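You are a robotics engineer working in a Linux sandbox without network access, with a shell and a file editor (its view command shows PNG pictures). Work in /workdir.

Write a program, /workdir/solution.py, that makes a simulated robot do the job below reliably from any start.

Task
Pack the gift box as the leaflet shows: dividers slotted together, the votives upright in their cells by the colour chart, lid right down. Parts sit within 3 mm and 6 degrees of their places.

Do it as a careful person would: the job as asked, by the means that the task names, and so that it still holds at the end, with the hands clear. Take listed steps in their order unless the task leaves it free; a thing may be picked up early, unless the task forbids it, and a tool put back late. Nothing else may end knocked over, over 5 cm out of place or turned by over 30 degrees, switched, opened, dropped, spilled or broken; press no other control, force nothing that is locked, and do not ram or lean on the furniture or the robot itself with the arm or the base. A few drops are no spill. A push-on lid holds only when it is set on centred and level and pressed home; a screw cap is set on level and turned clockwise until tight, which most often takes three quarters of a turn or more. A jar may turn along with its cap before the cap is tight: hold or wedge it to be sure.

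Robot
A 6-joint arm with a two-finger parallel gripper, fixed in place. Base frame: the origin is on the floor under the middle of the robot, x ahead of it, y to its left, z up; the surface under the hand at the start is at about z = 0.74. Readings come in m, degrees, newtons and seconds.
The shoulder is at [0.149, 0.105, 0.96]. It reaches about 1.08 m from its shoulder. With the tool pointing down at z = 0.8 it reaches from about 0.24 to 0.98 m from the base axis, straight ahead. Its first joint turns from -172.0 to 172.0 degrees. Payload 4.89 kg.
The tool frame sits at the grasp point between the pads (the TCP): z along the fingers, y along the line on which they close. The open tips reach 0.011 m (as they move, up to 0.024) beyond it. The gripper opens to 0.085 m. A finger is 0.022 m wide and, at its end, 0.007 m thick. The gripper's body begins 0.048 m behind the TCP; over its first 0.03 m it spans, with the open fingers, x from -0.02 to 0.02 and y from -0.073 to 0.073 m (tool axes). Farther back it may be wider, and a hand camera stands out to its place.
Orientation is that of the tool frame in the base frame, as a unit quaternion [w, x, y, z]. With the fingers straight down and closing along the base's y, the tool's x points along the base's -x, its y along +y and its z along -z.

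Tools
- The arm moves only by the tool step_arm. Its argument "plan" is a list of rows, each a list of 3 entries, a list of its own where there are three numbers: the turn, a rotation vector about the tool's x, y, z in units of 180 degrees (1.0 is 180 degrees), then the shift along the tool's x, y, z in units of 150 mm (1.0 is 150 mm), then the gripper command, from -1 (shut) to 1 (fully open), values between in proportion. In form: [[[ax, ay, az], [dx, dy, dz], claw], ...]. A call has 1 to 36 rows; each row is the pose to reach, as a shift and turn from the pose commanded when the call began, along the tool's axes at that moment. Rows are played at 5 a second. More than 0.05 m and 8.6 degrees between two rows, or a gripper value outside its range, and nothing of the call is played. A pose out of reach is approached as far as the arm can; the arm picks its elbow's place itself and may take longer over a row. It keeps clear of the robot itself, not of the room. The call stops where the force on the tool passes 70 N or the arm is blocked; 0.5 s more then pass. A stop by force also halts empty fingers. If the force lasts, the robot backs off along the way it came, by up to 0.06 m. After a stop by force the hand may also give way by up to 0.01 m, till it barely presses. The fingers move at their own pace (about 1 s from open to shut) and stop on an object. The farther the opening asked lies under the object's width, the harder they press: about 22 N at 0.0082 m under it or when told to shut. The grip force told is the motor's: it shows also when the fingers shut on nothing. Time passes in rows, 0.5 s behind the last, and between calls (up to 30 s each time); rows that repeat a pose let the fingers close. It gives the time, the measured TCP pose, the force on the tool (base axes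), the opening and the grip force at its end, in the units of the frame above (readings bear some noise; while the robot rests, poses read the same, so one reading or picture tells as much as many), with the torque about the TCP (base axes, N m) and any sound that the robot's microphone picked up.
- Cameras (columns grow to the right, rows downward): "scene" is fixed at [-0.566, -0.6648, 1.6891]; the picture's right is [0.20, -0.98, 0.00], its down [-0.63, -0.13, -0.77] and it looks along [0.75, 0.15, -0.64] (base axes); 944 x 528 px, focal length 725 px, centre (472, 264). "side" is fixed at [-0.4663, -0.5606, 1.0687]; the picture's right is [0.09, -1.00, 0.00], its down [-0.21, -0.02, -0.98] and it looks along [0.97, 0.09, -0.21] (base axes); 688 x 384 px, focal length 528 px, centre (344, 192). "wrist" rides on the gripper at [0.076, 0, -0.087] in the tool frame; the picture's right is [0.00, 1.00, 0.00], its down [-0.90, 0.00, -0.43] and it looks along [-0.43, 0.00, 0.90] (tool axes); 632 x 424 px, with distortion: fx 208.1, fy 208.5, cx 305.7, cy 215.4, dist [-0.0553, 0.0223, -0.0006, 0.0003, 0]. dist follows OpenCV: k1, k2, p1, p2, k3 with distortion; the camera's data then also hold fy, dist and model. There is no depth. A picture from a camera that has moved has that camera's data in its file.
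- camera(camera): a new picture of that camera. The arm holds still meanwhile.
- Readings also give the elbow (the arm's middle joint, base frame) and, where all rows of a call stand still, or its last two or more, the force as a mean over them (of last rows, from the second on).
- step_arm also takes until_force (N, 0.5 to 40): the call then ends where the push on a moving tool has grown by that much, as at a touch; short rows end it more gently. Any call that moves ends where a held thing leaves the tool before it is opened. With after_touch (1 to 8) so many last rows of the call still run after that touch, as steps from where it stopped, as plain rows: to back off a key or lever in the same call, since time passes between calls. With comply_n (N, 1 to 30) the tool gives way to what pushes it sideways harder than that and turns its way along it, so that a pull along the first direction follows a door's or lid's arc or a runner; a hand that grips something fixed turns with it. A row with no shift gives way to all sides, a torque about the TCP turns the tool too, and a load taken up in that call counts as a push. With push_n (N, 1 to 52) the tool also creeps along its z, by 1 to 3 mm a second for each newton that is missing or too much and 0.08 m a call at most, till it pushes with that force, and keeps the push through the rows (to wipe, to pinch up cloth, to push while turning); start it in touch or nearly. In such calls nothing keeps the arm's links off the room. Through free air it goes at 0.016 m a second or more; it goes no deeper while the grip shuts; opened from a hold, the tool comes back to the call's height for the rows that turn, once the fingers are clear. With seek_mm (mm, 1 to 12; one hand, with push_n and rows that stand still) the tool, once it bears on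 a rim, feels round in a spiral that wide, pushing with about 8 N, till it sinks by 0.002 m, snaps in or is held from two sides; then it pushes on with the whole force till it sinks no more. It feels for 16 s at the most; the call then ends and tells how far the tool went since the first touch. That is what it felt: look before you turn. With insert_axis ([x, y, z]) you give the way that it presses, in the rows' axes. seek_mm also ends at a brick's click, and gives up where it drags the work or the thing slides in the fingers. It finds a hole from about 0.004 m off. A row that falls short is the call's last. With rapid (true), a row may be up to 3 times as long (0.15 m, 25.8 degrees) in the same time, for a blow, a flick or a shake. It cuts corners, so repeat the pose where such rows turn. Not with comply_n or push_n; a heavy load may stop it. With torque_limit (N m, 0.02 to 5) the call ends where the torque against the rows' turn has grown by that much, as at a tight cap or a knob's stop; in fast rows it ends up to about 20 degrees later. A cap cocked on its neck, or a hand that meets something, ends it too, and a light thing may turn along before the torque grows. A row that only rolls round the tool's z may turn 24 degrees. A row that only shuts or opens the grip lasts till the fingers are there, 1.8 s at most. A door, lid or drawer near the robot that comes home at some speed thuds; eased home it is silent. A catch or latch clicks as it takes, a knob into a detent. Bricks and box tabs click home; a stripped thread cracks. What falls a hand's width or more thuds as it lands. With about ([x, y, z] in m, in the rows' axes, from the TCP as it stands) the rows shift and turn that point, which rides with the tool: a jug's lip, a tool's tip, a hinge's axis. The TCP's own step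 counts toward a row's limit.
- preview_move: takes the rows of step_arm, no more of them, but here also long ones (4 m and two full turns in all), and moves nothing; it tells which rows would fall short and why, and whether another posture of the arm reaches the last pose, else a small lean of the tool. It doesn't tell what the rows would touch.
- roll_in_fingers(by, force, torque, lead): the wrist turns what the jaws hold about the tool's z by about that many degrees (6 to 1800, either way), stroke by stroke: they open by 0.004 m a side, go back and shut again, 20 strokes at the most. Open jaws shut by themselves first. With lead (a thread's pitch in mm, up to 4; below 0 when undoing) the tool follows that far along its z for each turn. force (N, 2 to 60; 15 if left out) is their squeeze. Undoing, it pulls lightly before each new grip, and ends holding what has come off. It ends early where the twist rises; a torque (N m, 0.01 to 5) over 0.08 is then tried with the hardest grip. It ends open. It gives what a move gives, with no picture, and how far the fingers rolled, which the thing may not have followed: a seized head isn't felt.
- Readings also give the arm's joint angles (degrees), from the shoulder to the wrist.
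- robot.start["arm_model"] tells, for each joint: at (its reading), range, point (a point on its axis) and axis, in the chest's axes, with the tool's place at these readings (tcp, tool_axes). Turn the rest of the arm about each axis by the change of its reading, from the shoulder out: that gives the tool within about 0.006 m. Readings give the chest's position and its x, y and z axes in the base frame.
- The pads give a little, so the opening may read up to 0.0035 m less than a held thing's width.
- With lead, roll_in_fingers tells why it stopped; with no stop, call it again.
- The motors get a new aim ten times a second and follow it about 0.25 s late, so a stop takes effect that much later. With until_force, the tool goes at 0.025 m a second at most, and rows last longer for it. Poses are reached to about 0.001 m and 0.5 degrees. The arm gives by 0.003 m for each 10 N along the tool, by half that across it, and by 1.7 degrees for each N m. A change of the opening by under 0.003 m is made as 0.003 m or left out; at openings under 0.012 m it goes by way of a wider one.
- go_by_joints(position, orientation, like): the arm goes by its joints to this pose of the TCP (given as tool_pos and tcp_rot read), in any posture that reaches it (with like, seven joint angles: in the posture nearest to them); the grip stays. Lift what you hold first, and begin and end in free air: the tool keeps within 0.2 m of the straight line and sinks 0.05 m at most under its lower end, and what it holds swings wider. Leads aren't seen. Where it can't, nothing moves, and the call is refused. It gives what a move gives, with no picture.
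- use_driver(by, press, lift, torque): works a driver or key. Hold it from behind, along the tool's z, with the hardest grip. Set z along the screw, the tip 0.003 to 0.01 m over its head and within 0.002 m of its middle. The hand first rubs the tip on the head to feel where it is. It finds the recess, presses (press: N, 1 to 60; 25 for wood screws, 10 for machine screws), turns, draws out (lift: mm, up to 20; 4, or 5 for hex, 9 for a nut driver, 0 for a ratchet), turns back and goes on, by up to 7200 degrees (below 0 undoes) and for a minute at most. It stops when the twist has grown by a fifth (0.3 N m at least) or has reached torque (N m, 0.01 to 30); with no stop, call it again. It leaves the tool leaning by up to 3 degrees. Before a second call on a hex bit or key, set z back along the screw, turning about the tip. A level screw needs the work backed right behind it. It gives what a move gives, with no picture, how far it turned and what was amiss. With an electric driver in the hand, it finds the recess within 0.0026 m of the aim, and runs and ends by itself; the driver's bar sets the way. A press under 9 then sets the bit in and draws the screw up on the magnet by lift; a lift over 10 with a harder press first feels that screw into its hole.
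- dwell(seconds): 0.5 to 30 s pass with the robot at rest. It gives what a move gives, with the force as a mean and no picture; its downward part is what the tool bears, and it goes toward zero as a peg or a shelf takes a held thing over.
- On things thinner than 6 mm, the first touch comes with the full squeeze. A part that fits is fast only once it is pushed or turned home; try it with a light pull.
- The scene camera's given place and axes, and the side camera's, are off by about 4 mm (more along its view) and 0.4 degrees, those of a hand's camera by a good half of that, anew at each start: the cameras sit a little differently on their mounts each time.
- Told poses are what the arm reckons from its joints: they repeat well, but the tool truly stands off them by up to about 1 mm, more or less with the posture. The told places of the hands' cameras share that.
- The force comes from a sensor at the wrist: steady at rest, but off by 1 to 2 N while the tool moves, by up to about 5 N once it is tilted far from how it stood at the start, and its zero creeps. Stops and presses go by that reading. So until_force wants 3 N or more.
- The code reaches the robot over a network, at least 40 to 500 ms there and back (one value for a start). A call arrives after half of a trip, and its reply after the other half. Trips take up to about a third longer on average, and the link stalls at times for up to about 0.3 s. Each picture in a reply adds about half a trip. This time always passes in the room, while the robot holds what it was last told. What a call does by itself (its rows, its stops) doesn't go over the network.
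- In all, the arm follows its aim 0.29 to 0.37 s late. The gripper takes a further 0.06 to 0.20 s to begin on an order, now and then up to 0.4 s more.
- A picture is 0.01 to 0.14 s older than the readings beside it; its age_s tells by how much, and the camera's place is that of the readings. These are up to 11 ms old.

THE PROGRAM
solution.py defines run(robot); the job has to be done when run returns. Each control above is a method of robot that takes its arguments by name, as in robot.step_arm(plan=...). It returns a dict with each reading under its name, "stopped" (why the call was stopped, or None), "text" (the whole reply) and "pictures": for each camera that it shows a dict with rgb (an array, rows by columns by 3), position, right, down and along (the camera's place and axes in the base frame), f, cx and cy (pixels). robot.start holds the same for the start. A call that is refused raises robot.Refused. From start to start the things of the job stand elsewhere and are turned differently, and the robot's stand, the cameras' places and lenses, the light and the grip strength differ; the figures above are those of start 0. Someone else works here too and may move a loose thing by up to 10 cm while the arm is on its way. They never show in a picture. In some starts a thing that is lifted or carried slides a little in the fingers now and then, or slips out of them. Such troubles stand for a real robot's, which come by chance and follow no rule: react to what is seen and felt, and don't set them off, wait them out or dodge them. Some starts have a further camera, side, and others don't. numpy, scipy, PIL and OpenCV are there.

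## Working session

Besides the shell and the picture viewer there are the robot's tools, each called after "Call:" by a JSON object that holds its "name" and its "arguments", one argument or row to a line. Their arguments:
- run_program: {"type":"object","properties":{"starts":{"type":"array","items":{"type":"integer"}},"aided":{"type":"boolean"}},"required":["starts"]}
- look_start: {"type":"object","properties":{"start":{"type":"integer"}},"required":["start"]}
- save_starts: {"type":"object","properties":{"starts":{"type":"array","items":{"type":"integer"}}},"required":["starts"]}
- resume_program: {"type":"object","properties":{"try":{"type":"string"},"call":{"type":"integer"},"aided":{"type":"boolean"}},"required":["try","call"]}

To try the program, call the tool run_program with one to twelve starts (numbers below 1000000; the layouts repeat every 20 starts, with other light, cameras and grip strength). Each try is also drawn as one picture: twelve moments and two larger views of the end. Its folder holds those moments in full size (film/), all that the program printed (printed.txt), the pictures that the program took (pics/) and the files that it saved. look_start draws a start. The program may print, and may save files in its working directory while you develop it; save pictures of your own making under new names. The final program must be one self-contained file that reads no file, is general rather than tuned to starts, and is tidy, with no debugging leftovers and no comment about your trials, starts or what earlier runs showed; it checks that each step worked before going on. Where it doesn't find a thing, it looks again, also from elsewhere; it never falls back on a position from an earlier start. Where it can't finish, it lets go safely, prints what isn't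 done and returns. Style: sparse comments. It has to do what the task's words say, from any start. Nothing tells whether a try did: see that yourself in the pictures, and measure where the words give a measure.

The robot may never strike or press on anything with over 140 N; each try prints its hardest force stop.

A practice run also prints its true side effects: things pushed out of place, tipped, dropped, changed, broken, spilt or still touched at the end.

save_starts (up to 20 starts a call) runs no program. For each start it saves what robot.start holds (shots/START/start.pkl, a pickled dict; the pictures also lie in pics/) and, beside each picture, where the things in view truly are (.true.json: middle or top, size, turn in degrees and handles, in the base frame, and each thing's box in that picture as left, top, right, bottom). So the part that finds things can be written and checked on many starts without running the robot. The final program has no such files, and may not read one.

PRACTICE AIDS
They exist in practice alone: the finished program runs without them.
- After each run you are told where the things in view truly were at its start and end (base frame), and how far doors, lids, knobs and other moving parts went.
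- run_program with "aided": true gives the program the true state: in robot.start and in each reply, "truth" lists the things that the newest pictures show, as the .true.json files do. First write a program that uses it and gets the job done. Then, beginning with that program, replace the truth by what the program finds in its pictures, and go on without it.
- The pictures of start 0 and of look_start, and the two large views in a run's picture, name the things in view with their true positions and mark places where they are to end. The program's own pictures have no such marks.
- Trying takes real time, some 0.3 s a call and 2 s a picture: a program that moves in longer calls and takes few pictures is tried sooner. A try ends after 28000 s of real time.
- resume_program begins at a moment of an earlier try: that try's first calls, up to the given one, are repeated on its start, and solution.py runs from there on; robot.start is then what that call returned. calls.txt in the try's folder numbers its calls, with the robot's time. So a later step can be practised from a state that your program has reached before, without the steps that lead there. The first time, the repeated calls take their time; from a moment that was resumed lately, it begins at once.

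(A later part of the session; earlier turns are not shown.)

```bash
cd /workdir && ls && wc -l src/* && cat src/a_view.py src/b_fit.py
```

```text
build.py
dev.json
dump.py
ed.py
lib.py
lib2.py
loc.py
moves.py
pics
probe.py
runs
short.sh
shots
show.py
slides.py
solution.py
src
src_v1
src_v2
start0
stats.py
t1.py
t10.py
t11.py
t12.py
t13.py
t14.py
t15.py
t16.py
t17.py
t18.py
t19.py
t2.py
t20.py
t21.py
t22.py
t23.py
t24.py
t25.py
t26.py
t27.py
t28.py
t3.py
t4.py
t5.py
t6.py
t7.py
t8.py
t9.py
vis.py
  210 src/a_view.py
  128 src/b_fit.py
  217 src/c_things.py
  190 src/d_hand.py
  258 src/e_bench.py
  194 src/f_job.py
  362 src/g_rescue.py
   59 src/h_run.py
  111 src/z_debug.py
 1729 total
"""Packs the votive gift box: dividers, votives by the colour chart, lid."""
import contextlib
import copy
import itertools

import cv2
import numpy as np
from scipy import ndimage
from scipy.spatial import KDTree
from scipy.spatial.distance import cdist
from scipy.spatial.transform import Rotation

ATTEMPTS = 20
TABLE = 0.74
DOWN = np.diag([-1.0, 1.0, -1.0])
UP = np.array([0.0, 0.0, 1.0])
CAMERA_AT = np.array([0.0757, 0.0, -0.0872])
CAMERA_AXES = np.array([[0, 1, 0], [-0.90254, 0, -0.4306], [-0.4306, 0, 0.90254]]).T

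# log(red / green) and log(blue / green), relative to the table top
HUES = {'table': (0.0, 0.0), 'cream': (0.04, -0.11), 'ribbon': (0.15, -0.07),
        'green': (-0.25, -0.11), 'brown': (0.23, -0.35), 'pink': (0.46, 0.0),
        'blue': (-0.36, 0.13), 'yellow': (0.24, -0.70)}
KINDS = list(HUES) + ['dark']
COLOURS = ('pink', 'blue', 'yellow')
CHANNELS = {'light': (1 / 3, 1 / 3, 1 / 3), 'shade': (-1 / 3, -1 / 3, -1 / 3),
            'brown': (1, 0, -1), 'pink': (1, -0.7, -0.3), 'blue': (-1, 0.3, 0.7),
            'yellow': (0.3, 0.7, -1), 'red': (1, 0, 0), 'unred': (-1, 0, 0)}


def turn(axis, degrees):
    return Rotation.from_euler(axis, degrees, degrees=True).as_matrix()


def frame(position=(0, 0, 0), axes=np.eye(3)):
    result = np.eye(4)
    result[:3, :3], result[:3, 3] = axes, position
    return result


def level(x, y, z, yaw=0.0):
    return frame((x, y, z), turn('z', yaw))


def nudge(step):
    return frame(step[:3], Rotation.from_rotvec(step[3:6]).as_matrix())


def carry(pose, points):
    return np.asarray(points, float) @ pose[:3, :3].T + pose[:3, 3]


def inverse(pose):
    return np.linalg.inv(pose)


def wrap(angle, period=360.0):
    return (angle + period / 2) % period - period / 2


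def heading(vector):
    return np.degrees(np.arctan2(vector[1], vector[0]))


def yaw_of(pose):
    return heading(pose[:3, 0])


def tilt_of(pose):
    return np.degrees(np.arccos(np.clip(pose[2, 2], -1, 1)))


def turned_like(pose, other, period):
    """Of the poses that look the same, the one whose heading is nearest to the other's."""
    return pose @ level(0, 0, 0, period * round(wrap(yaw_of(other) - yaw_of(pose)) / period))


def apart(a, b):
    return np.linalg.norm(a[:2, 3] - b[:2, 3])


def unit(vectors):
    return vectors / np.maximum(np.linalg.norm(vectors, axis=-1, keepdims=True), 1e-12)


def grid(xs, ys, zs):
    return np.stack(np.meshgrid(xs, ys, zs, indexing='ij'), -1).reshape(-1, 3).astype(float)


def ring(radius, z, count):
    angles = np.arange(count) * 2 * np.pi / count
    return np.c_[radius * np.cos(angles), radius * np.sin(angles), np.full(count, z)]


def fourfold(points):
    return np.vstack([np.asarray(points, float) @ turn('z', 90 * k).T for k in range(4)])


def tip_length(opening):
    return 0.0237 - 0.0127 * (opening / 0.085) ** 2.5


class View:
    """A picture with its camera's geometry and its pixels sorted by colour."""

    def __init__(self, picture, mount=np.eye(4), opening=None, white=None):
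        self.focal = np.array([picture['f'], picture.get('fy', picture['f'])])
        self.centre = np.array([picture['cx'], picture['cy']]) - 0.5
        self.lens = np.array(picture.get('dist', np.zeros(5)), float)
        u, _, vt = np.linalg.svd(np.array([picture[k] for k in ('right', 'down', 'along')], float).T)
        self.told = frame(picture['position'], u @ vt)
        self.pose = self.told @ mount
        self.tool = self.told @ inverse(frame(CAMERA_AT, CAMERA_AXES))
        raw = np.asarray(picture['rgb'], np.float32)[..., :3]
        self.white = self.neutral(raw) if white is None else white
        self.rgb = raw / np.float32(self.white)
        self.hidden = np.zeros(raw.shape[:2], np.uint8)
        if opening is not None:
            self.hide_hand(opening)
        self.kinds = self.classify()
        self.cache = {}

    @staticmethod
    def neutral(raw):
        """The colour cast, taken from the bluest large grey area: the table top."""
        logs = np.log(cv2.blur(raw, (5, 5))[::3, ::3].reshape(-1, 3) + 4)
        hue = logs[:, [0, 2]] - logs[:, [1]]
        hue = hue[(logs[:, 1] > np.median(logs[:, 1]) - 0.3) & (np.abs(hue) < 0.17).all(1)]
        if len(hue) < 100:
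            return np.ones(3)
        blueness = hue[:, 1] - hue[:, 0]
        red, blue = np.median(hue[blueness >= np.percentile(blueness, 85)], 0)
        return np.exp([red, 0.0, blue])

    def classify(self):
        smooth = cv2.GaussianBlur(self.rgb, (0, 0), 0.8) + 4
        red, blue = np.log(smooth[..., 0] / smooth[..., 1]), np.log(smooth[..., 2] / smooth[..., 1])
        kinds = np.argmin([(red - u) ** 2 + (blue - v) ** 2 for u, v in HUES.values()], 0)
        dark = (kinds < 3) & (smooth[..., 1] < 0.36 * np.percentile(smooth[::4, ::4, 1], 90))
        return np.where(dark, KINDS.index('dark'), kinds).astype(np.uint8)

    def hide_hand(self, opening):
        half, tip = opening / 2, tip_length(opening) + 0.001
        pad = (0.012, [(half - 0.001, tip), (half + 0.009, tip), (half + 0.016, tip - 0.02),
                       (half - 0.001, tip - 0.04), (half + 0.016, tip - 0.04)])
        link = (0.02, [(half + 0.001, tip - 0.042), (half + 0.02, tip - 0.04), (half + 0.036, tip - 0.055),
                       (0.076, -0.07), (0.02, -0.09), (half / 2, -0.06)])
        palm = (0.03, [(0, -0.06), (0.04, -0.06), (0.04, -0.09), (0, -0.09)])
        for side in (1, -1):
            for depth, outline in (pad, link, palm):
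                corners = [(x, side * y, z) for x in (-depth, depth) for y, z in outline]
                self.hidden |= self.outline(carry(self.tool, corners))
        self.hidden[:6] = 1
        self.hidden = cv2.dilate(self.hidden, np.ones((5, 5), np.uint8))

    def outline(self, points):
        """The mask of a convex body."""
        mask = np.zeros_like(self.hidden)
        corners = np.round(self.project(points)).astype(np.int32)
        return cv2.fillConvexPoly(mask, cv2.convexHull(corners), 1)

    def without(self, bodies):
        """The same view with these bodies masked out."""
        other = copy.copy(self)
        other.hidden = np.bitwise_or.reduce([self.hidden] + [self.outline(points) for points in bodies])
        return other

    def plain(self, points, pose=None):
        """Image coordinates at unit focal length, before the lens distorts them."""
        pose = self.pose if pose is None else pose
        local = (np.asarray(points) - pose[:3, 3]) @ pose[:3, :3]
        return np.clip(local[..., :2] / np.maximum(local[..., 2:], 1e-4), -2.5, 2.5)

    def project(self, points, pose=None):
        xy = self.plain(points, pose)
        x, y = xy[..., 0], xy[..., 1]
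        k1, k2, p1, p2, k3 = self.lens
        r = x * x + y * y
        gain = 1 + r * (k1 + r * (k2 + r * k3))
        bent = np.stack([x * gain + 2 * p1 * x * y + p2 * (r + 2 * x * x),
                         y * gain + p1 * (r + 2 * y * y) + 2 * p2 * x * y], -1)
        return bent * self.focal + self.centre

    def read(self, image, pixels, outside=0.0):
        pixels = np.asarray(pixels, np.float32)
        flat = pixels.reshape(len(pixels), -1, 2)
        values = cv2.remap(image, flat, None, cv2.INTER_LINEAR,
                           borderMode=cv2.BORDER_CONSTANT, borderValue=outside)
        return values.reshape(pixels.shape[:-1])

    def layer(self, name):
        """A 0..1 map of kinds joined by '|'; a leading '!' inverts it."""
        if name not in self.cache:
            wanted = [KINDS.index(kind) for kind in name.lstrip('!').split('|')]
            self.cache[name] = (np.isin(self.kinds, wanted) != name.startswith('!')).astype(np.float32)
        return self.cache[name]

    def channel(self, name):
        if ('channel', name) not in self.cache:
            self.cache['channel', name] = self.rgb @ np.float32(CHANNELS[name])
        return self.cache['channel', name]

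    def open_at(self, pixels):
        return self.read(np.float32(self.hidden == 0), pixels) > 0.99

    def share(self, name, points):
        """The share of the visible points that show this kind; NaN if few are visible."""
        pixels = self.project(points)
        seen = self.open_at(pixels)
        return float(self.read(self.layer(name), pixels)[seen].mean()) if seen.mean() > 0.25 else np.nan


def search(views, parts, yaws, centre, radius, pitch=0.004, count=1, spacing=0.03, unseen=0.45):
    """Slides a template over the table. Each part is a kind and points that should show it.

    Returns the best (score, pose) pairs; the score is the product of the parts' shares.
    """
    margin = int(max(np.linalg.norm(points[:, :2], axis=1).max() for _, points in parts) / pitch) + 2
    size = 2 * int(radius / pitch) + 1
    steps = (np.arange(size + 2 * margin) - margin - size // 2) * pitch
    planes, maps = {}, {}

    def plan(kind, z):
        if z not in planes:
            points = grid(centre[0] + steps, centre[1] + steps, [TABLE + z]).reshape(len(steps), -1, 3)
            pixels = [view.project(points) for view in views]
            planes[z] = [(view, at, view.open_at(at)) for view, at in zip(views, pixels)]
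        if (kind, z) not in maps:
            total = sum(view.read(view.layer(kind), at) * seen for view, at, seen in planes[z])
            number = sum(np.float32(seen) for _, _, seen in planes[z])
            maps[kind, z] = np.where(number > 0, total / np.maximum(number, 1), np.float32(unseen))
        return maps[kind, z]

    best, best_yaw = np.zeros((size, size), np.float32), np.zeros((size, size))
    for yaw in yaws:
        score = np.ones_like(best)
        for kind, points in parts:
            total = np.zeros_like(best)
            shifts = np.round((points @ turn('z', yaw).T)[:, :2] / pitch).astype(int) + margin
            for (i, j), z in zip(shifts, points[:, 2]):
                total += plan(kind, round(z, 4))[i:i + size, j:j + size]
            score *= total / len(points)
        score = cv2.GaussianBlur(score, (0, 0), 0.7)
        best_yaw[score > best] = yaw
        best = np.maximum(best, score)
    found = []
    offsets = steps[margin:-margin]
    for _ in range(count):
        i, j = np.unravel_index(best.argmax(), best.shape)
        found.append((float(best[i, j]), level(centre[0] + offsets[i], centre[1] + offsets[j], TABLE, best_yaw[i, j])))
        best[np.hypot(offsets[:, None] - offsets[i], offsets[None] - offsets[j]) < spacing] = 0
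    return found


class Edges:
    """Points on a body's edges, in its own frame. The channel rises towards `bright`."""

    def __init__(self, points, along, bright, channel):
        self.points = np.asarray(points, float).reshape(-1, 3)
        self.along = np.broadcast_to(np.asarray(along, float), self.points.shape)
        self.bright = np.broadcast_to(np.asarray(bright, float), self.points.shape)
        self.channel = channel

    def where(self, keep):
        return Edges(self.points[keep], self.along[keep], self.bright[keep], self.channel)


def silhouette(view, pose, corners, channel, gap=3.0):
    """The outline of a convex body as this view sees it."""
    flat = view.plain(carry(pose, corners)) * view.focal
    hull = cv2.convexHull(np.float32(flat), returnPoints=False)[:, 0]
    first, second = hull, np.roll(hull, -1)
    lengths = np.linalg.norm(flat[second] - flat[first], axis=1)
    ends = np.cumsum(lengths)
    marks = np.arange(gap / 2, max(ends[-1], gap), max(gap, ends[-1] / 300))
    side = np.minimum(np.searchsorted(ends, marks), len(ends) - 1)
    along = corners[second[side]] - corners[first[side]]
    points = corners[second[side]] - along * ((ends[side] - marks) / np.maximum(lengths[side], 1e-6))[:, None]
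    return Edges(points, unit(along), unit(corners.mean(0) - points), channel)


def trace(view, pose, edges, reach):
    """Finds each edge point in the picture: body points, found pixels, normals, which were found."""
    world = carry(pose, edges.points)
    pixels = view.project(world)
    tangent = unit(view.project(world + 1e-4 * edges.along @ pose[:3, :3].T) - pixels)
    normal = tangent[:, ::-1] * (1, -1)
    towards = view.project(world + 1e-4 * edges.bright @ pose[:3, :3].T) - pixels
    normal = normal * np.sign((towards * normal).sum(1))[:, None]
    seen = view.open_at((pixels[:, None] + np.array([-2, 2])[:, None] * normal[:, None])).all(1)
    if not seen.any():
        return np.zeros((0, 3)), np.zeros((0, 2)), np.zeros((0, 2)), np.zeros(0, bool)
    pixels, normal, tangent = pixels[seen], normal[seen], tangent[seen]
    offsets = np.arange(-reach - 2, reach + 2.01, 0.5)
    comb = (pixels[:, None, None] + offsets[:, None, None] * normal[:, None, None]
            + np.array([-1, 0, 1])[:, None] * tangent[:, None, None])
    profile = view.read(view.channel(edges.channel), comb).mean(2)
    slope = 2 * ndimage.gaussian_filter1d(profile, 1.2, axis=1, order=1)[:, 3:-3]
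    offsets = offsets[3:-3]
    rows, k = np.arange(len(slope)), slope[:, 1:-1].argmax(1) + 1
    before, top, after = slope[rows, k - 1], slope[rows, k], slope[rows, k + 1]
    shift = offsets[k] + 0.5 * np.clip((before - after) / np.minimum(2 * (before - 2 * top + after), -1e-6), -1, 1)
    found = (top >= before) & (top >= after) & (top > 3.0)
    return edges.points[seen], pixels + shift[:, None] * normal, normal, found


def settle(residuals, start, spread, scale):
    """Robust Gauss-Newton; `spread` says how far each unknown may be expected to stray from 0."""
    values, spread = np.array(start, float), np.asarray(spread, float)
    free = np.flatnonzero(spread)
    for _ in range(5):
        misses = residuals(values)
        slopes = np.array([(residuals(values + 1e-6 * np.eye(len(values))[k]) - misses) / 1e-6 for k in free]).T
        weighted = slopes.T / (1 + (misses / scale) ** 2)
        prior = 1 / spread[free] ** 2
        values[free] -= np.linalg.solve(weighted @ slopes + np.diag(prior), weighted @ misses + prior * values[free])
    return values


def fit(views, model, pose, spread, reaches=(6, 3, 2)):
    """Fits a body's pose to its edges. Returns it with the share of edge points that agree."""
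    step = np.zeros(6)
    for reach in reaches:
        now = pose @ nudge(step)
        traced = [(view,) + trace(view, now, edges, reach) for view in views for edges in model(view, now)]
        traced = [item for item in traced if len(item[1])]
        if sum(item[4].sum() for item in traced) < 8:
            return pose, 0.0

        def residuals(values):
            moved = pose @ nudge(values)
            return np.concatenate([((view.project(carry(moved, points)) - pixels) * normal).sum(1)[found]
                                   for view, points, pixels, normal, found in traced])

        step = settle(residuals, step, spread, max(0.5, reach / 4))
    nearest = min(np.linalg.norm(view.pose[:3, 3] - pose[:3, 3]) for view in views)
    agree = np.abs(residuals(step)) < np.clip(0.001 * views[0].focal[0] / nearest, 1, 1.6)
    return pose @ nudge(step), float(agree.sum() / sum(len(item[1]) for item in traced))
```

```bash
cd /workdir && cat src/c_things.py src/d_hand.py
```

```text
# Every body's frame lies in the middle of its foot, z up.
RIM, FLOOR, GROOVE, CELL = 0.0378, 0.0076, 0.0238, 0.0477
CARD_HEIGHT, CARD_FOOT, RACK_SLOTS = 0.030, 0.012, (-0.06, -0.02, 0.02, 0.06)
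VOTIVE_HEIGHT, LID_HEIGHT = 0.050, 0.0635
CARD = np.vstack([grid([-0.0738, 0.0738], [-0.00135, 0.00135], [0.002, 0.028]),
                  grid([-0.0718, 0.0718], [-0.00135, 0.00135], [0, CARD_HEIGHT])])
VOTIVE = np.vstack([ring(0.0168, 0, 48), ring(0.0197, 0.048, 48), ring(0.0172, VOTIVE_HEIGHT, 48)])
LID = grid([-0.081, 0.081], [-0.081, 0.081], [0, LID_HEIGHT])
BOX = grid([-0.081, 0.081], [-0.081, 0.081], [0, RIM])
RACK_PARTS = [grid(xs, [-0.0803, 0.0803], zs) for xs, zs in (
    ((-0.06, 0.06), (0, 0.009)), ((-0.056, -0.04), (0.009, 0.0195)), ((0.04, 0.056), (0.009, 0.0195)))]
RACK = np.vstack(RACK_PARTS) * (1, 1, 1.1)
BODIES = {'card': CARD, 'votive': VOTIVE, 'lid': LID}
ON_TABLE = (0.02, 0.02, 0.001, 0, 0, 0.2)
ANYHOW = (0.01, 0.01, 0.01, 0.2, 0.2, 0.2)
WOOD = 'brown|yellow'


def board(across, up):
    """Points on the sloping face of the leaflet or the chart, seen from the front."""
    return grid(across, up, [0]) @ turn('x', 62).T


DISCS = board([-0.039, 0, 0.039], [0.107, 0.068, 0.029]).reshape(3, 3, 3).transpose(1, 0, 2)
BOX_TEMPLATE = [('cream', fourfold(grid([0.066], np.linspace(-0.06, 0.06, 6), [RIM]))),
                ('!cream', fourfold(grid([0.084], np.linspace(-0.07, 0.07, 6), [RIM]))),
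                ('table', fourfold(grid([0.112], [-0.05, 0, 0.05], [0]))),
                ('!table', fourfold(grid([0.073], [-0.072, 0], [RIM])))]
LID_TEMPLATE = [('green', fourfold(grid([0.017, 0.045, 0.074], [0.017, 0.045, 0.074], [LID_HEIGHT]))),
                ('ribbon', fourfold(grid([0.03, 0.05, 0.07], [-0.003, 0.003], [LID_HEIGHT])))]
RACK_TEMPLATE = [(WOOD, grid([-0.054, 0.054], np.linspace(-0.074, 0.074, 7), [0.012])),
                 (WOOD, grid(np.linspace(-0.054, 0.054, 5), [-0.074, 0, 0.074], [0.012])),
                 ('!' + WOOD, grid([-0.068, 0.068], [-0.078, -0.04, 0, 0.04, 0.078], [0.012])),
                 ('!' + WOOD, grid(np.linspace(-0.05, 0.05, 5), [-0.09, 0.09], [0.012]))]
CHART_TEMPLATE = [('pink|blue|yellow', DISCS.reshape(-1, 3)),
                  ('cream', board([-0.0195, 0.0195], [0.0485, 0.0875])),
                  ('cream', np.vstack([board([-0.064, 0.064], [0.029, 0.068, 0.107]), board([-0.04, 0, 0.04], [0.14])]))]
LEAFLET_TEMPLATE = [('cream', board(np.linspace(-0.2, 0.2, 12), [0.012])),
                    ('cream', board([-0.2, 0.2], [0.012, 0.06, 0.12])),
                    ('table', grid(np.linspace(-0.2, 0.2, 12), [-0.012], [0])),
                    ('table', board([-0.225], [0.0, 0.012])), ('table', board([0.225], [0.0, 0.012])),
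                    ('green', board([0.09, 0.125], [0.025, 0.065]))]
PACKED_TEMPLATE = [('!table', fourfold(grid([0.073], np.linspace(-0.072, 0.048, 6), [RIM]))),
                   ('table', fourfold(grid([0.112], [-0.05, 0, 0.05], [0]))),
                   ('!green', grid([-CELL, 0, CELL], [-CELL, 0, CELL], [RIM])),
                   ('green|cream|dark', fourfold(grid([0.0765], np.linspace(-0.072, 0.048, 6), [RIM]))),
                   ('!cream', fourfold(grid([0.084], np.linspace(-0.07, 0.07, 6), [RIM])))]
TEMPLATES = {'box': (BOX_TEMPLATE, range(0, 90, 6), 0.35), 'lid': (LID_TEMPLATE, range(0, 90, 6), 0.4),
             'rack': (RACK_TEMPLATE, range(0, 180, 6), 0.3), 'chart': (CHART_TEMPLATE, range(0, 360, 8), 0.45),
             'leaflet': (LEAFLET_TEMPLATE, range(0, 360, 3), 0.4)}


def span(half, step=0.006):
    return np.linspace(-half, half, int(2 * half / step) + 2)


SOLIDS = {'votive': np.vstack([ring(0.019, z, 16) for z in (0.002, 0.018, 0.034, 0.05)]),
          'box': np.vstack([fourfold(grid([0.071, 0.079], span(0.079), [RIM])),
                            fourfold(grid([0.079], span(0.079), [0.019])), grid(span(0.07, 0.02), span(0.07, 0.02), [FLOOR])]),
          'lid': np.vstack([fourfold(grid([0.081], span(0.081, 0.01), [0, 0.03, LID_HEIGHT])),
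                            grid(span(0.07, 0.02), span(0.07, 0.02), [LID_HEIGHT]), ring(0.0125, 0.084, 6)]),
          'rack': np.vstack([grid(span(0.06), span(0.08), [0.009]),
                             grid([-0.056, -0.04, 0.04, 0.056], span(0.08), [0.022])]),
          'card': grid(span(0.074), [0], [0, 0.015, CARD_HEIGHT]),
          'chart': np.vstack([board(span(0.07, 0.02), np.linspace(0, 0.157, 9)), grid(span(0.07, 0.02), [0.08], [0, 0.06])]),
          'leaflet': np.vstack([board(span(0.21, 0.02), np.linspace(0, 0.3, 16)), grid(span(0.21, 0.02), [0.07, 0.14], [0, 0.1])])}


def votive_template(colour):
    return [(colour, ring(0.014, 0.048, 8)), (shaded(colour), ring(0.012, 0.028, 6)),
            (shaded(colour), ring(0.011, 0.008, 6))]


def shaded(colour):
    return WOOD if colour == 'yellow' else colour


def box_edges(view, pose):
    spots = np.arange(-0.068, 0.069, 0.003)
    eye = inverse(pose) @ view.pose[:, 3]
    edges = []
    for offset, facing, ys in ((0.075, -1, spots[np.abs(np.abs(spots) - GROOVE) > 0.005]), (0.078, 1, spots)):
        points = fourfold(grid([offset], ys, [RIM]))
        outward = fourfold(np.tile([1, 0, 0], (len(ys), 1)))
        side = Edges(points, np.cross(UP, outward), facing * outward, 'light')
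        edges.append(side if facing < 0 else side.where((unit(eye[:3] - points) * outward).sum(1) < -0.15))
    return edges


def lid_edges(view, pose):
    spots = np.arange(0.028, 0.078, 0.003)
    ribbons = [Edges(fourfold(grid(spots, [side * 0.0093], [LID_HEIGHT])), fourfold(np.tile([1, 0, 0], (len(spots), 1))),
                     fourfold(np.tile([0, -side, 0], (len(spots), 1))), 'red') for side in (1, -1)]
    return ribbons + [silhouette(view, pose, LID, 'unred', 5)]


def righted(pose):
    """A pose stood upright, as a divider that leans in the rack is by the grip."""
    return level(*carry(pose, (0, 0, 0.005))[:2], pose[2, 3], yaw_of(pose))


def rack_edges(view, pose):
    mask = np.bitwise_or.reduce([view.outline(carry(pose, part)) for part in RACK_PARTS])
    inner = np.float32(cv2.erode(mask, np.ones((5, 5))))
    outlines = [silhouette(view, pose, part, 'brown') for part in RACK_PARTS]
    return [edges.where(view.read(inner, view.project(carry(pose, edges.points))) < 0.5) for edges in outlines]


def card_edges(view, pose):
    """The parts of a divider's outline that aren't seen against card or wood."""
    edges = silhouette(view, pose, CARD, 'brown', 1)
    pixels = view.project(carry(pose, edges.points))
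    normal = unit(view.project(carry(pose, edges.points + 1e-4 * edges.along)) - pixels)[:, ::-1] * (1, -1)
    sides = [view.read(view.layer(WOOD), pixels + step * normal) for step in (-5, 5)]
    return [edges.where(np.minimum(*sides) < 0.3)]


def card_end_edges(view, pose):
    """The ends of a divider, which stand out from the rack."""
    edges = silhouette(view, pose, CARD, 'brown', 1)
    rack = view.outline(carry(pose @ level(0, 0, -CARD_FOOT), RACK * (1.04, 2, 1)))
    return [edges.where(view.read(np.float32(rack), view.project(carry(pose, edges.points))) < 0.1)]


def votive_edges(colour, above=-1.0):
    def model(view, pose):
        edges = silhouette(view, pose, VOTIVE, colour, 2)
        edges = edges.where(edges.points[:, 2] > above)
        if not len(edges.points):
            return []
        pixels = view.project(carry(pose, edges.points))
        beyond = pixels + 5 * unit(pixels - pixels.mean(0))
        alone = view.read(view.layer(colour), beyond) < 0.5
        return [edges.where(alone) if alone.mean() > 0.6 else edges]
    return model


class Thing:
    """A body; its sort is a votive's colour, or whether a divider's slots are to face up or down."""

    def __init__(self, kind, pose, sort=None):
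        self.kind, self.pose, self.sort = kind, pose, sort

    def __str__(self):
        return {'card': f'divider (slots {self.sort})', 'votive': f'{self.sort} votive'}.get(self.kind, self.kind)

    def at(self, pose):
        return Thing(self.kind, pose, self.sort)

    def like(self, other):
        return (self.kind, self.sort) == (other.kind, other.sort)

    @property
    def edges(self):
        models = {'box': box_edges, 'lid': lid_edges, 'rack': rack_edges, 'card': card_edges}
        boxed = self.pose[2, 3] > TABLE + FLOOR / 2
        return models.get(self.kind) or votive_edges(self.sort, 0.035 if boxed else -1.0)

    def measure(self, *views):
        """Where a part that stands ready is seen, and the share of its edges that agree."""
        if self.kind != 'card':
            return fit(views, self.edges, self.pose, (0.02, 0.02, 0, 0, 0, 0.2 * (self.kind == 'lid')), (9, 4, 2))
        starts = [self.pose @ frame(axes=turn('x', lean)) for lean in (0, -9, 9)]
        fits = [fit(views, card_end_edges, start, (0.01, 0.003, 0.0002, 0.05, 0, 0.02)) for start in starts]
        return max(fits, key=lambda item: round(item[1], 1))


def fit_mount(views, box):
    """Fits the hand camera's true place on its mount, and the box, to several views of the box."""
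    values = np.zeros(12)
    spread = (0.005,) * 3 + (0.008,) * 3 + (0.02, 0.02, 0.0007, 0, 0, 0.2)
    for reach in (9, 6, 4, 3, 2, 2):
        traced = []
        for view in views:
            view.pose, now = view.told @ nudge(values[:6]), box @ nudge(values[6:])
            seen, _ = fit([view], box_edges, now, (0.02, 0.02, 0.01, 0, 0, 0.2), (reach, reach / 2, 2))
            traced += [(view,) + trace(view, seen, edges, 2) for edges in box_edges(view, seen)]

        def residuals(guess):
            mount, pose = nudge(guess[:6]), box @ nudge(guess[6:])
            return np.concatenate([((view.project(carry(pose, points), view.told @ mount) - pixels) * normal).sum(1)[found]
                                   for view, points, pixels, normal, found in traced]) / 3

        values = settle(residuals, values, spread, max(0.15, (reach - 2) / 3))
    mount, box = nudge(values[:6]), box @ nudge(values[6:])
    agreement = []
    for view in views:
        view.pose = view.told @ mount
        seen, share = fit([view], box_edges, box, ON_TABLE, (2,))
        agreement.append(share if apart(seen, box) < 0.001 else 0.0)
    return mount, box, agreement


def chart_colours(view, chart):
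    """The chart's colours, top row first, or None if they aren't plain to see."""
    patch = ring(0.007, 0, 6) @ turn('x', 62).T
    shares = np.array([[view.share(colour, carry(chart, disc + patch)) for colour in COLOURS]
                       for disc in DISCS.reshape(-1, 3)])
    pattern = [COLOURS[k] for k in shares.argmax(1)]
    return pattern if (shares.max(1) > 0.7).all() and all(pattern.count(colour) == 3 for colour in COLOURS) else None


def notch_depth(view, card):
    """How much the top edge of a divider darkens where its slots would open."""
    dips = []
    for x in (-GROOVE, GROOVE):
        xs = x + np.arange(-0.012, 0.0121, 0.0005)
        pixels = view.project(carry(card, grid(xs, np.linspace(-0.002, 0.002, 9), [CARD_HEIGHT]))).reshape(len(xs), 9, 2)
        if view.open_at(pixels).all():
            strip = view.read(view.channel('light'), pixels)
            flanks = np.abs(xs - x) > 0.006
            line = strip[:, strip[flanks].mean(0).argmax()]
            trend = np.polyval(np.polyfit(xs[flanks], line[flanks], 1), xs)
            dips.append(np.abs(line / trend - 1)[np.abs(xs - x) < 0.003].mean())
    return dips


WRIST_RADIUS = 0.055


class Setback(Exception):
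    """A step didn't work; the table has to be looked over before going on."""


class Stuck(Exception):
    """The job can't go on."""


def pointing_down(position, yaw, lean=0.0):
    """A pose of the hand; at a yaw equal to its bearing the camera is on the robot's side."""
    return frame(position, turn('z', yaw) @ DOWN @ turn('y', -lean))


def facing(pose):
    return heading(pose[:3, 1]) - 90


def lean_of(pose):
    return 180 - tilt_of(pose)


def twist(pose):
    """How far the wrist is turned from the middle of its range."""
    return wrap(facing(pose) - heading(pose[:3, 3]) + 12)


def easiest(poses):
    return min(poses, key=lambda pose: abs(twist(pose)))


def raised(pose, height):
    return frame((0, 0, height)) @ pose


def at_height(pose, z):
    return raised(pose, z - pose[2, 3])


def between(a, b, share):
    spin = Rotation.from_matrix(a[:3, :3].T @ b[:3, :3]).as_rotvec()
    return frame(a[:3, 3] + share * (b[:3, 3] - a[:3, 3]), a[:3, :3] @ Rotation.from_rotvec(share * spin).as_matrix())


def angle_between(a, b):
    return np.degrees(Rotation.from_matrix(a[:3, :3].T @ b[:3, :3]).magnitude())


def waypoints(stops, stride):
    """Poses along straight legs, at most a stride apart, closer at the start and the end."""
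    legs = [max(np.linalg.norm(b[:3, 3] - a[:3, 3]) / stride, angle_between(a, b) / 8, 1e-6)
            for a, b in zip(stops, stops[1:])]
    ends = np.cumsum(legs)
    count = int(ends[-1] + 2.6) if ends[-1] > 0.4 else 1
    steps = np.minimum(1, 0.4 * np.minimum(np.arange(count) + 1, count - np.arange(count)))
    marks = np.cumsum(steps) / steps.sum() * ends[-1]
    chosen = np.minimum(np.searchsorted(ends, marks), len(legs) - 1)
    return [between(stops[k], stops[k + 1], 1 - (ends[k] - mark) / legs[k]) for k, mark in zip(chosen, marks)]


def hand_blocks(opening):
    """Boxes that enclose one half of the hand, in the tool's frame."""
    half, tip = opening / 2, tip_length(opening)
    return np.array([((-0.011, half, tip - 0.008), (0.011, half + 0.008, tip)),
                     ((-0.011, half, tip - 0.033), (0.011, half + 0.013, tip - 0.008)),
                     ((-0.014, half, tip - 0.045), (0.014, half + 0.02, tip - 0.033)),
                     ((-0.02, 0, -0.09), (0.02, half + 0.034, tip - 0.045)),
                     ((-0.02, 0, -0.09), (0.02, 0.066, -0.052)),
                     ((-0.06, 0, -0.28), (0.05, 0.05, -0.085)),
                     ((0.04, 0, -0.14), (0.112, 0.028, -0.075))])


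def wrist_balls(pose):
    """The middles of balls that enclose the arm's wrist joints."""
    last = carry(pose, (0, 0, -0.242))
    left = turn('z', heading(last) + 75)[:, 0]
    middle = last - 0.1 * unit(np.cross(pose[:3, 2], left))
    return np.array([last, middle, middle - 0.06 * left, middle - 0.127 * left])


def underside(pose, opening, load=None):
    """The height above the table of the lowest point of the hand and of what it holds."""
    up = pose[2, :3] * (1, -np.sign(pose[2, 1]), 1)
    lows = [pose[2, 3] + (hand_blocks(opening) * up).min(1).sum(1).min(), wrist_balls(pose)[:, 2].min() - WRIST_RADIUS]
    if load:
        lows.append(carry(pose @ load.pose, BODIES[load.kind])[:, 2].min())
    return min(lows) - TABLE


def clearance(pose, opening, points, load=None):
    """The least distance from these points to the wrist, the hand and what it holds."""
    local = carry(inverse(pose), points)
    folded = np.c_[local[:, 0], np.abs(local[:, 1]), local[:, 2]]
    gaps = [(folded, low, high) for low, high in hand_blocks(opening)]
    if load:
        gaps.append((carry(inverse(load.pose), local), BODIES[load.kind].min(0), BODIES[load.kind].max(0)))
    hand = min((np.maximum(np.maximum(low - at, at - high), 0) ** 2).sum(1).min() for at, low, high in gaps)
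    return min(np.sqrt(hand), cdist(wrist_balls(pose), points).min() - WRIST_RADIUS)


class Hand:
    """The arm with its gripper and its camera."""

    def __init__(self, robot):
        self.robot, self.reading = robot, robot.start
        self.aim, self.unsure = self.pose, True
        self.opening, self.load, self.grip, self.left_at = 0.085, None, 0.0, self.pose
        self.mount, self.white = np.eye(4), None

    @property
    def pose(self):
        w, x, y, z = self.reading['tcp_rot']
        return frame(self.reading['tool_pos'], Rotation.from_quat([x, y, z, w]).as_matrix())

    @property
    def width(self):
        return self.reading['gripper_width']

    def rows(self, poses):
        steps = [inverse(self.aim) @ pose for pose in poses]
        return [[(Rotation.from_matrix(step[:3, :3]).as_rotvec() / np.pi).tolist(), (step[:3, 3] / 0.15).tolist(),
                 float(np.clip(self.opening / 0.0425 - 1, -1, 1))] for step in steps]

    def play(self, poses, **options):
        """One call of the arm. Rows count from the commanded pose, which is tracked here."""
        start = self.aim
        self.reading = self.robot.step_arm(plan=self.rows(poses), **options)
        stopped = self.reading['stopped']
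        trust = 1.0 if stopped or self.unsure else min(1.0, 0.35 + 3 * np.linalg.norm(poses[-1][:3, 3] - start[:3, 3]))
        log('   play', len(poses), options, self.reading['t'], ps(self.pose), 'miss', np.round((self.pose - poses[-1])[:3, 3] * 1e3, 1), round(angle_between(self.pose, poses[-1]), 2), self.reading['contact_force'], self.width, (stopped or '')[:70], level=2)  #D
        note(self)  #D
        self.aim, self.unsure = between(poses[-1], self.pose, trust), bool(stopped)
        if self.load and (self.width < self.grip / 2 or 'left the tool' in (stopped or '')):
            lost, self.load, self.left_at = self.load, None, self.pose
            raise Setback(f'the {lost} slipped out of the fingers')
        return not stopped

    def move(self, *stops, stride=0.04, **options):
        """Goes through the stops. False if the arm was stopped on the way."""
        poses = waypoints((self.aim,) + stops, stride) + [stops[-1]]
        calls = -(-len(poses) // 22)
        size = -(-len(poses) // calls)
        return all(self.play(poses[k:k + size], **options) for k in range(0, len(poses), size))

    def feel(self, goal, force=4.0):
        """Goes slowly to the goal. False if it touched something first."""
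        return self.move(goal, stride=0.01, until_force=force)

    def wiggle(self, start, depth):
        """Sinks from the start in small circles, so that an edge finds its way into a slot."""
        radii = 0.0015 * np.minimum(1, np.minimum(np.arange(1, 25) / 2, np.arange(23, -1, -1) / 4))
        self.play([frame(turn('z', 45 * k) @ (radius, 0, -depth * k / 23)) @ start for k, radius in enumerate(radii)],
                  until_force=8)

    def press(self, force):
        """Pushes straight down with this force, for as long as the tool sinks."""
        for _ in range(5):
            height = self.pose[2, 3]
            self.play([self.aim] * 5, push_n=force, insert_axis=(-self.aim[2, :3]).tolist())
            self.aim, self.unsure = self.pose, True
            log('   pressed', np.round((self.pose[2, 3] - height) * 1e3, 1), self.reading['contact_force'])  #D
            if self.pose[2, 3] > height - 0.001:
                break

    def set_fingers(self, opening):
        self.opening = opening
        self.play([self.aim] * 2)

    def let_go(self, opening):
        self.load, self.left_at = None, self.pose
        self.set_fingers(opening)

    def reaches(self, *poses):
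        reply = self.robot.preview_move(plan=self.rows(poses))
        log('   preview', reply['text'], level=2)  #D
        return 'every row is in reach' in reply['text']

    def load_bodies(self, pose):
        return [carry(pose @ self.load.pose, BODIES[self.load.kind] * 1.08)] if self.load else []

    def look(self):
        reply = self.robot.camera(camera='wrist')
        view = View(reply['pictures']['wrist'], self.mount, self.width, self.white)
        self.white = view.white
        keep(reply, view, self)  #D
        return view
```

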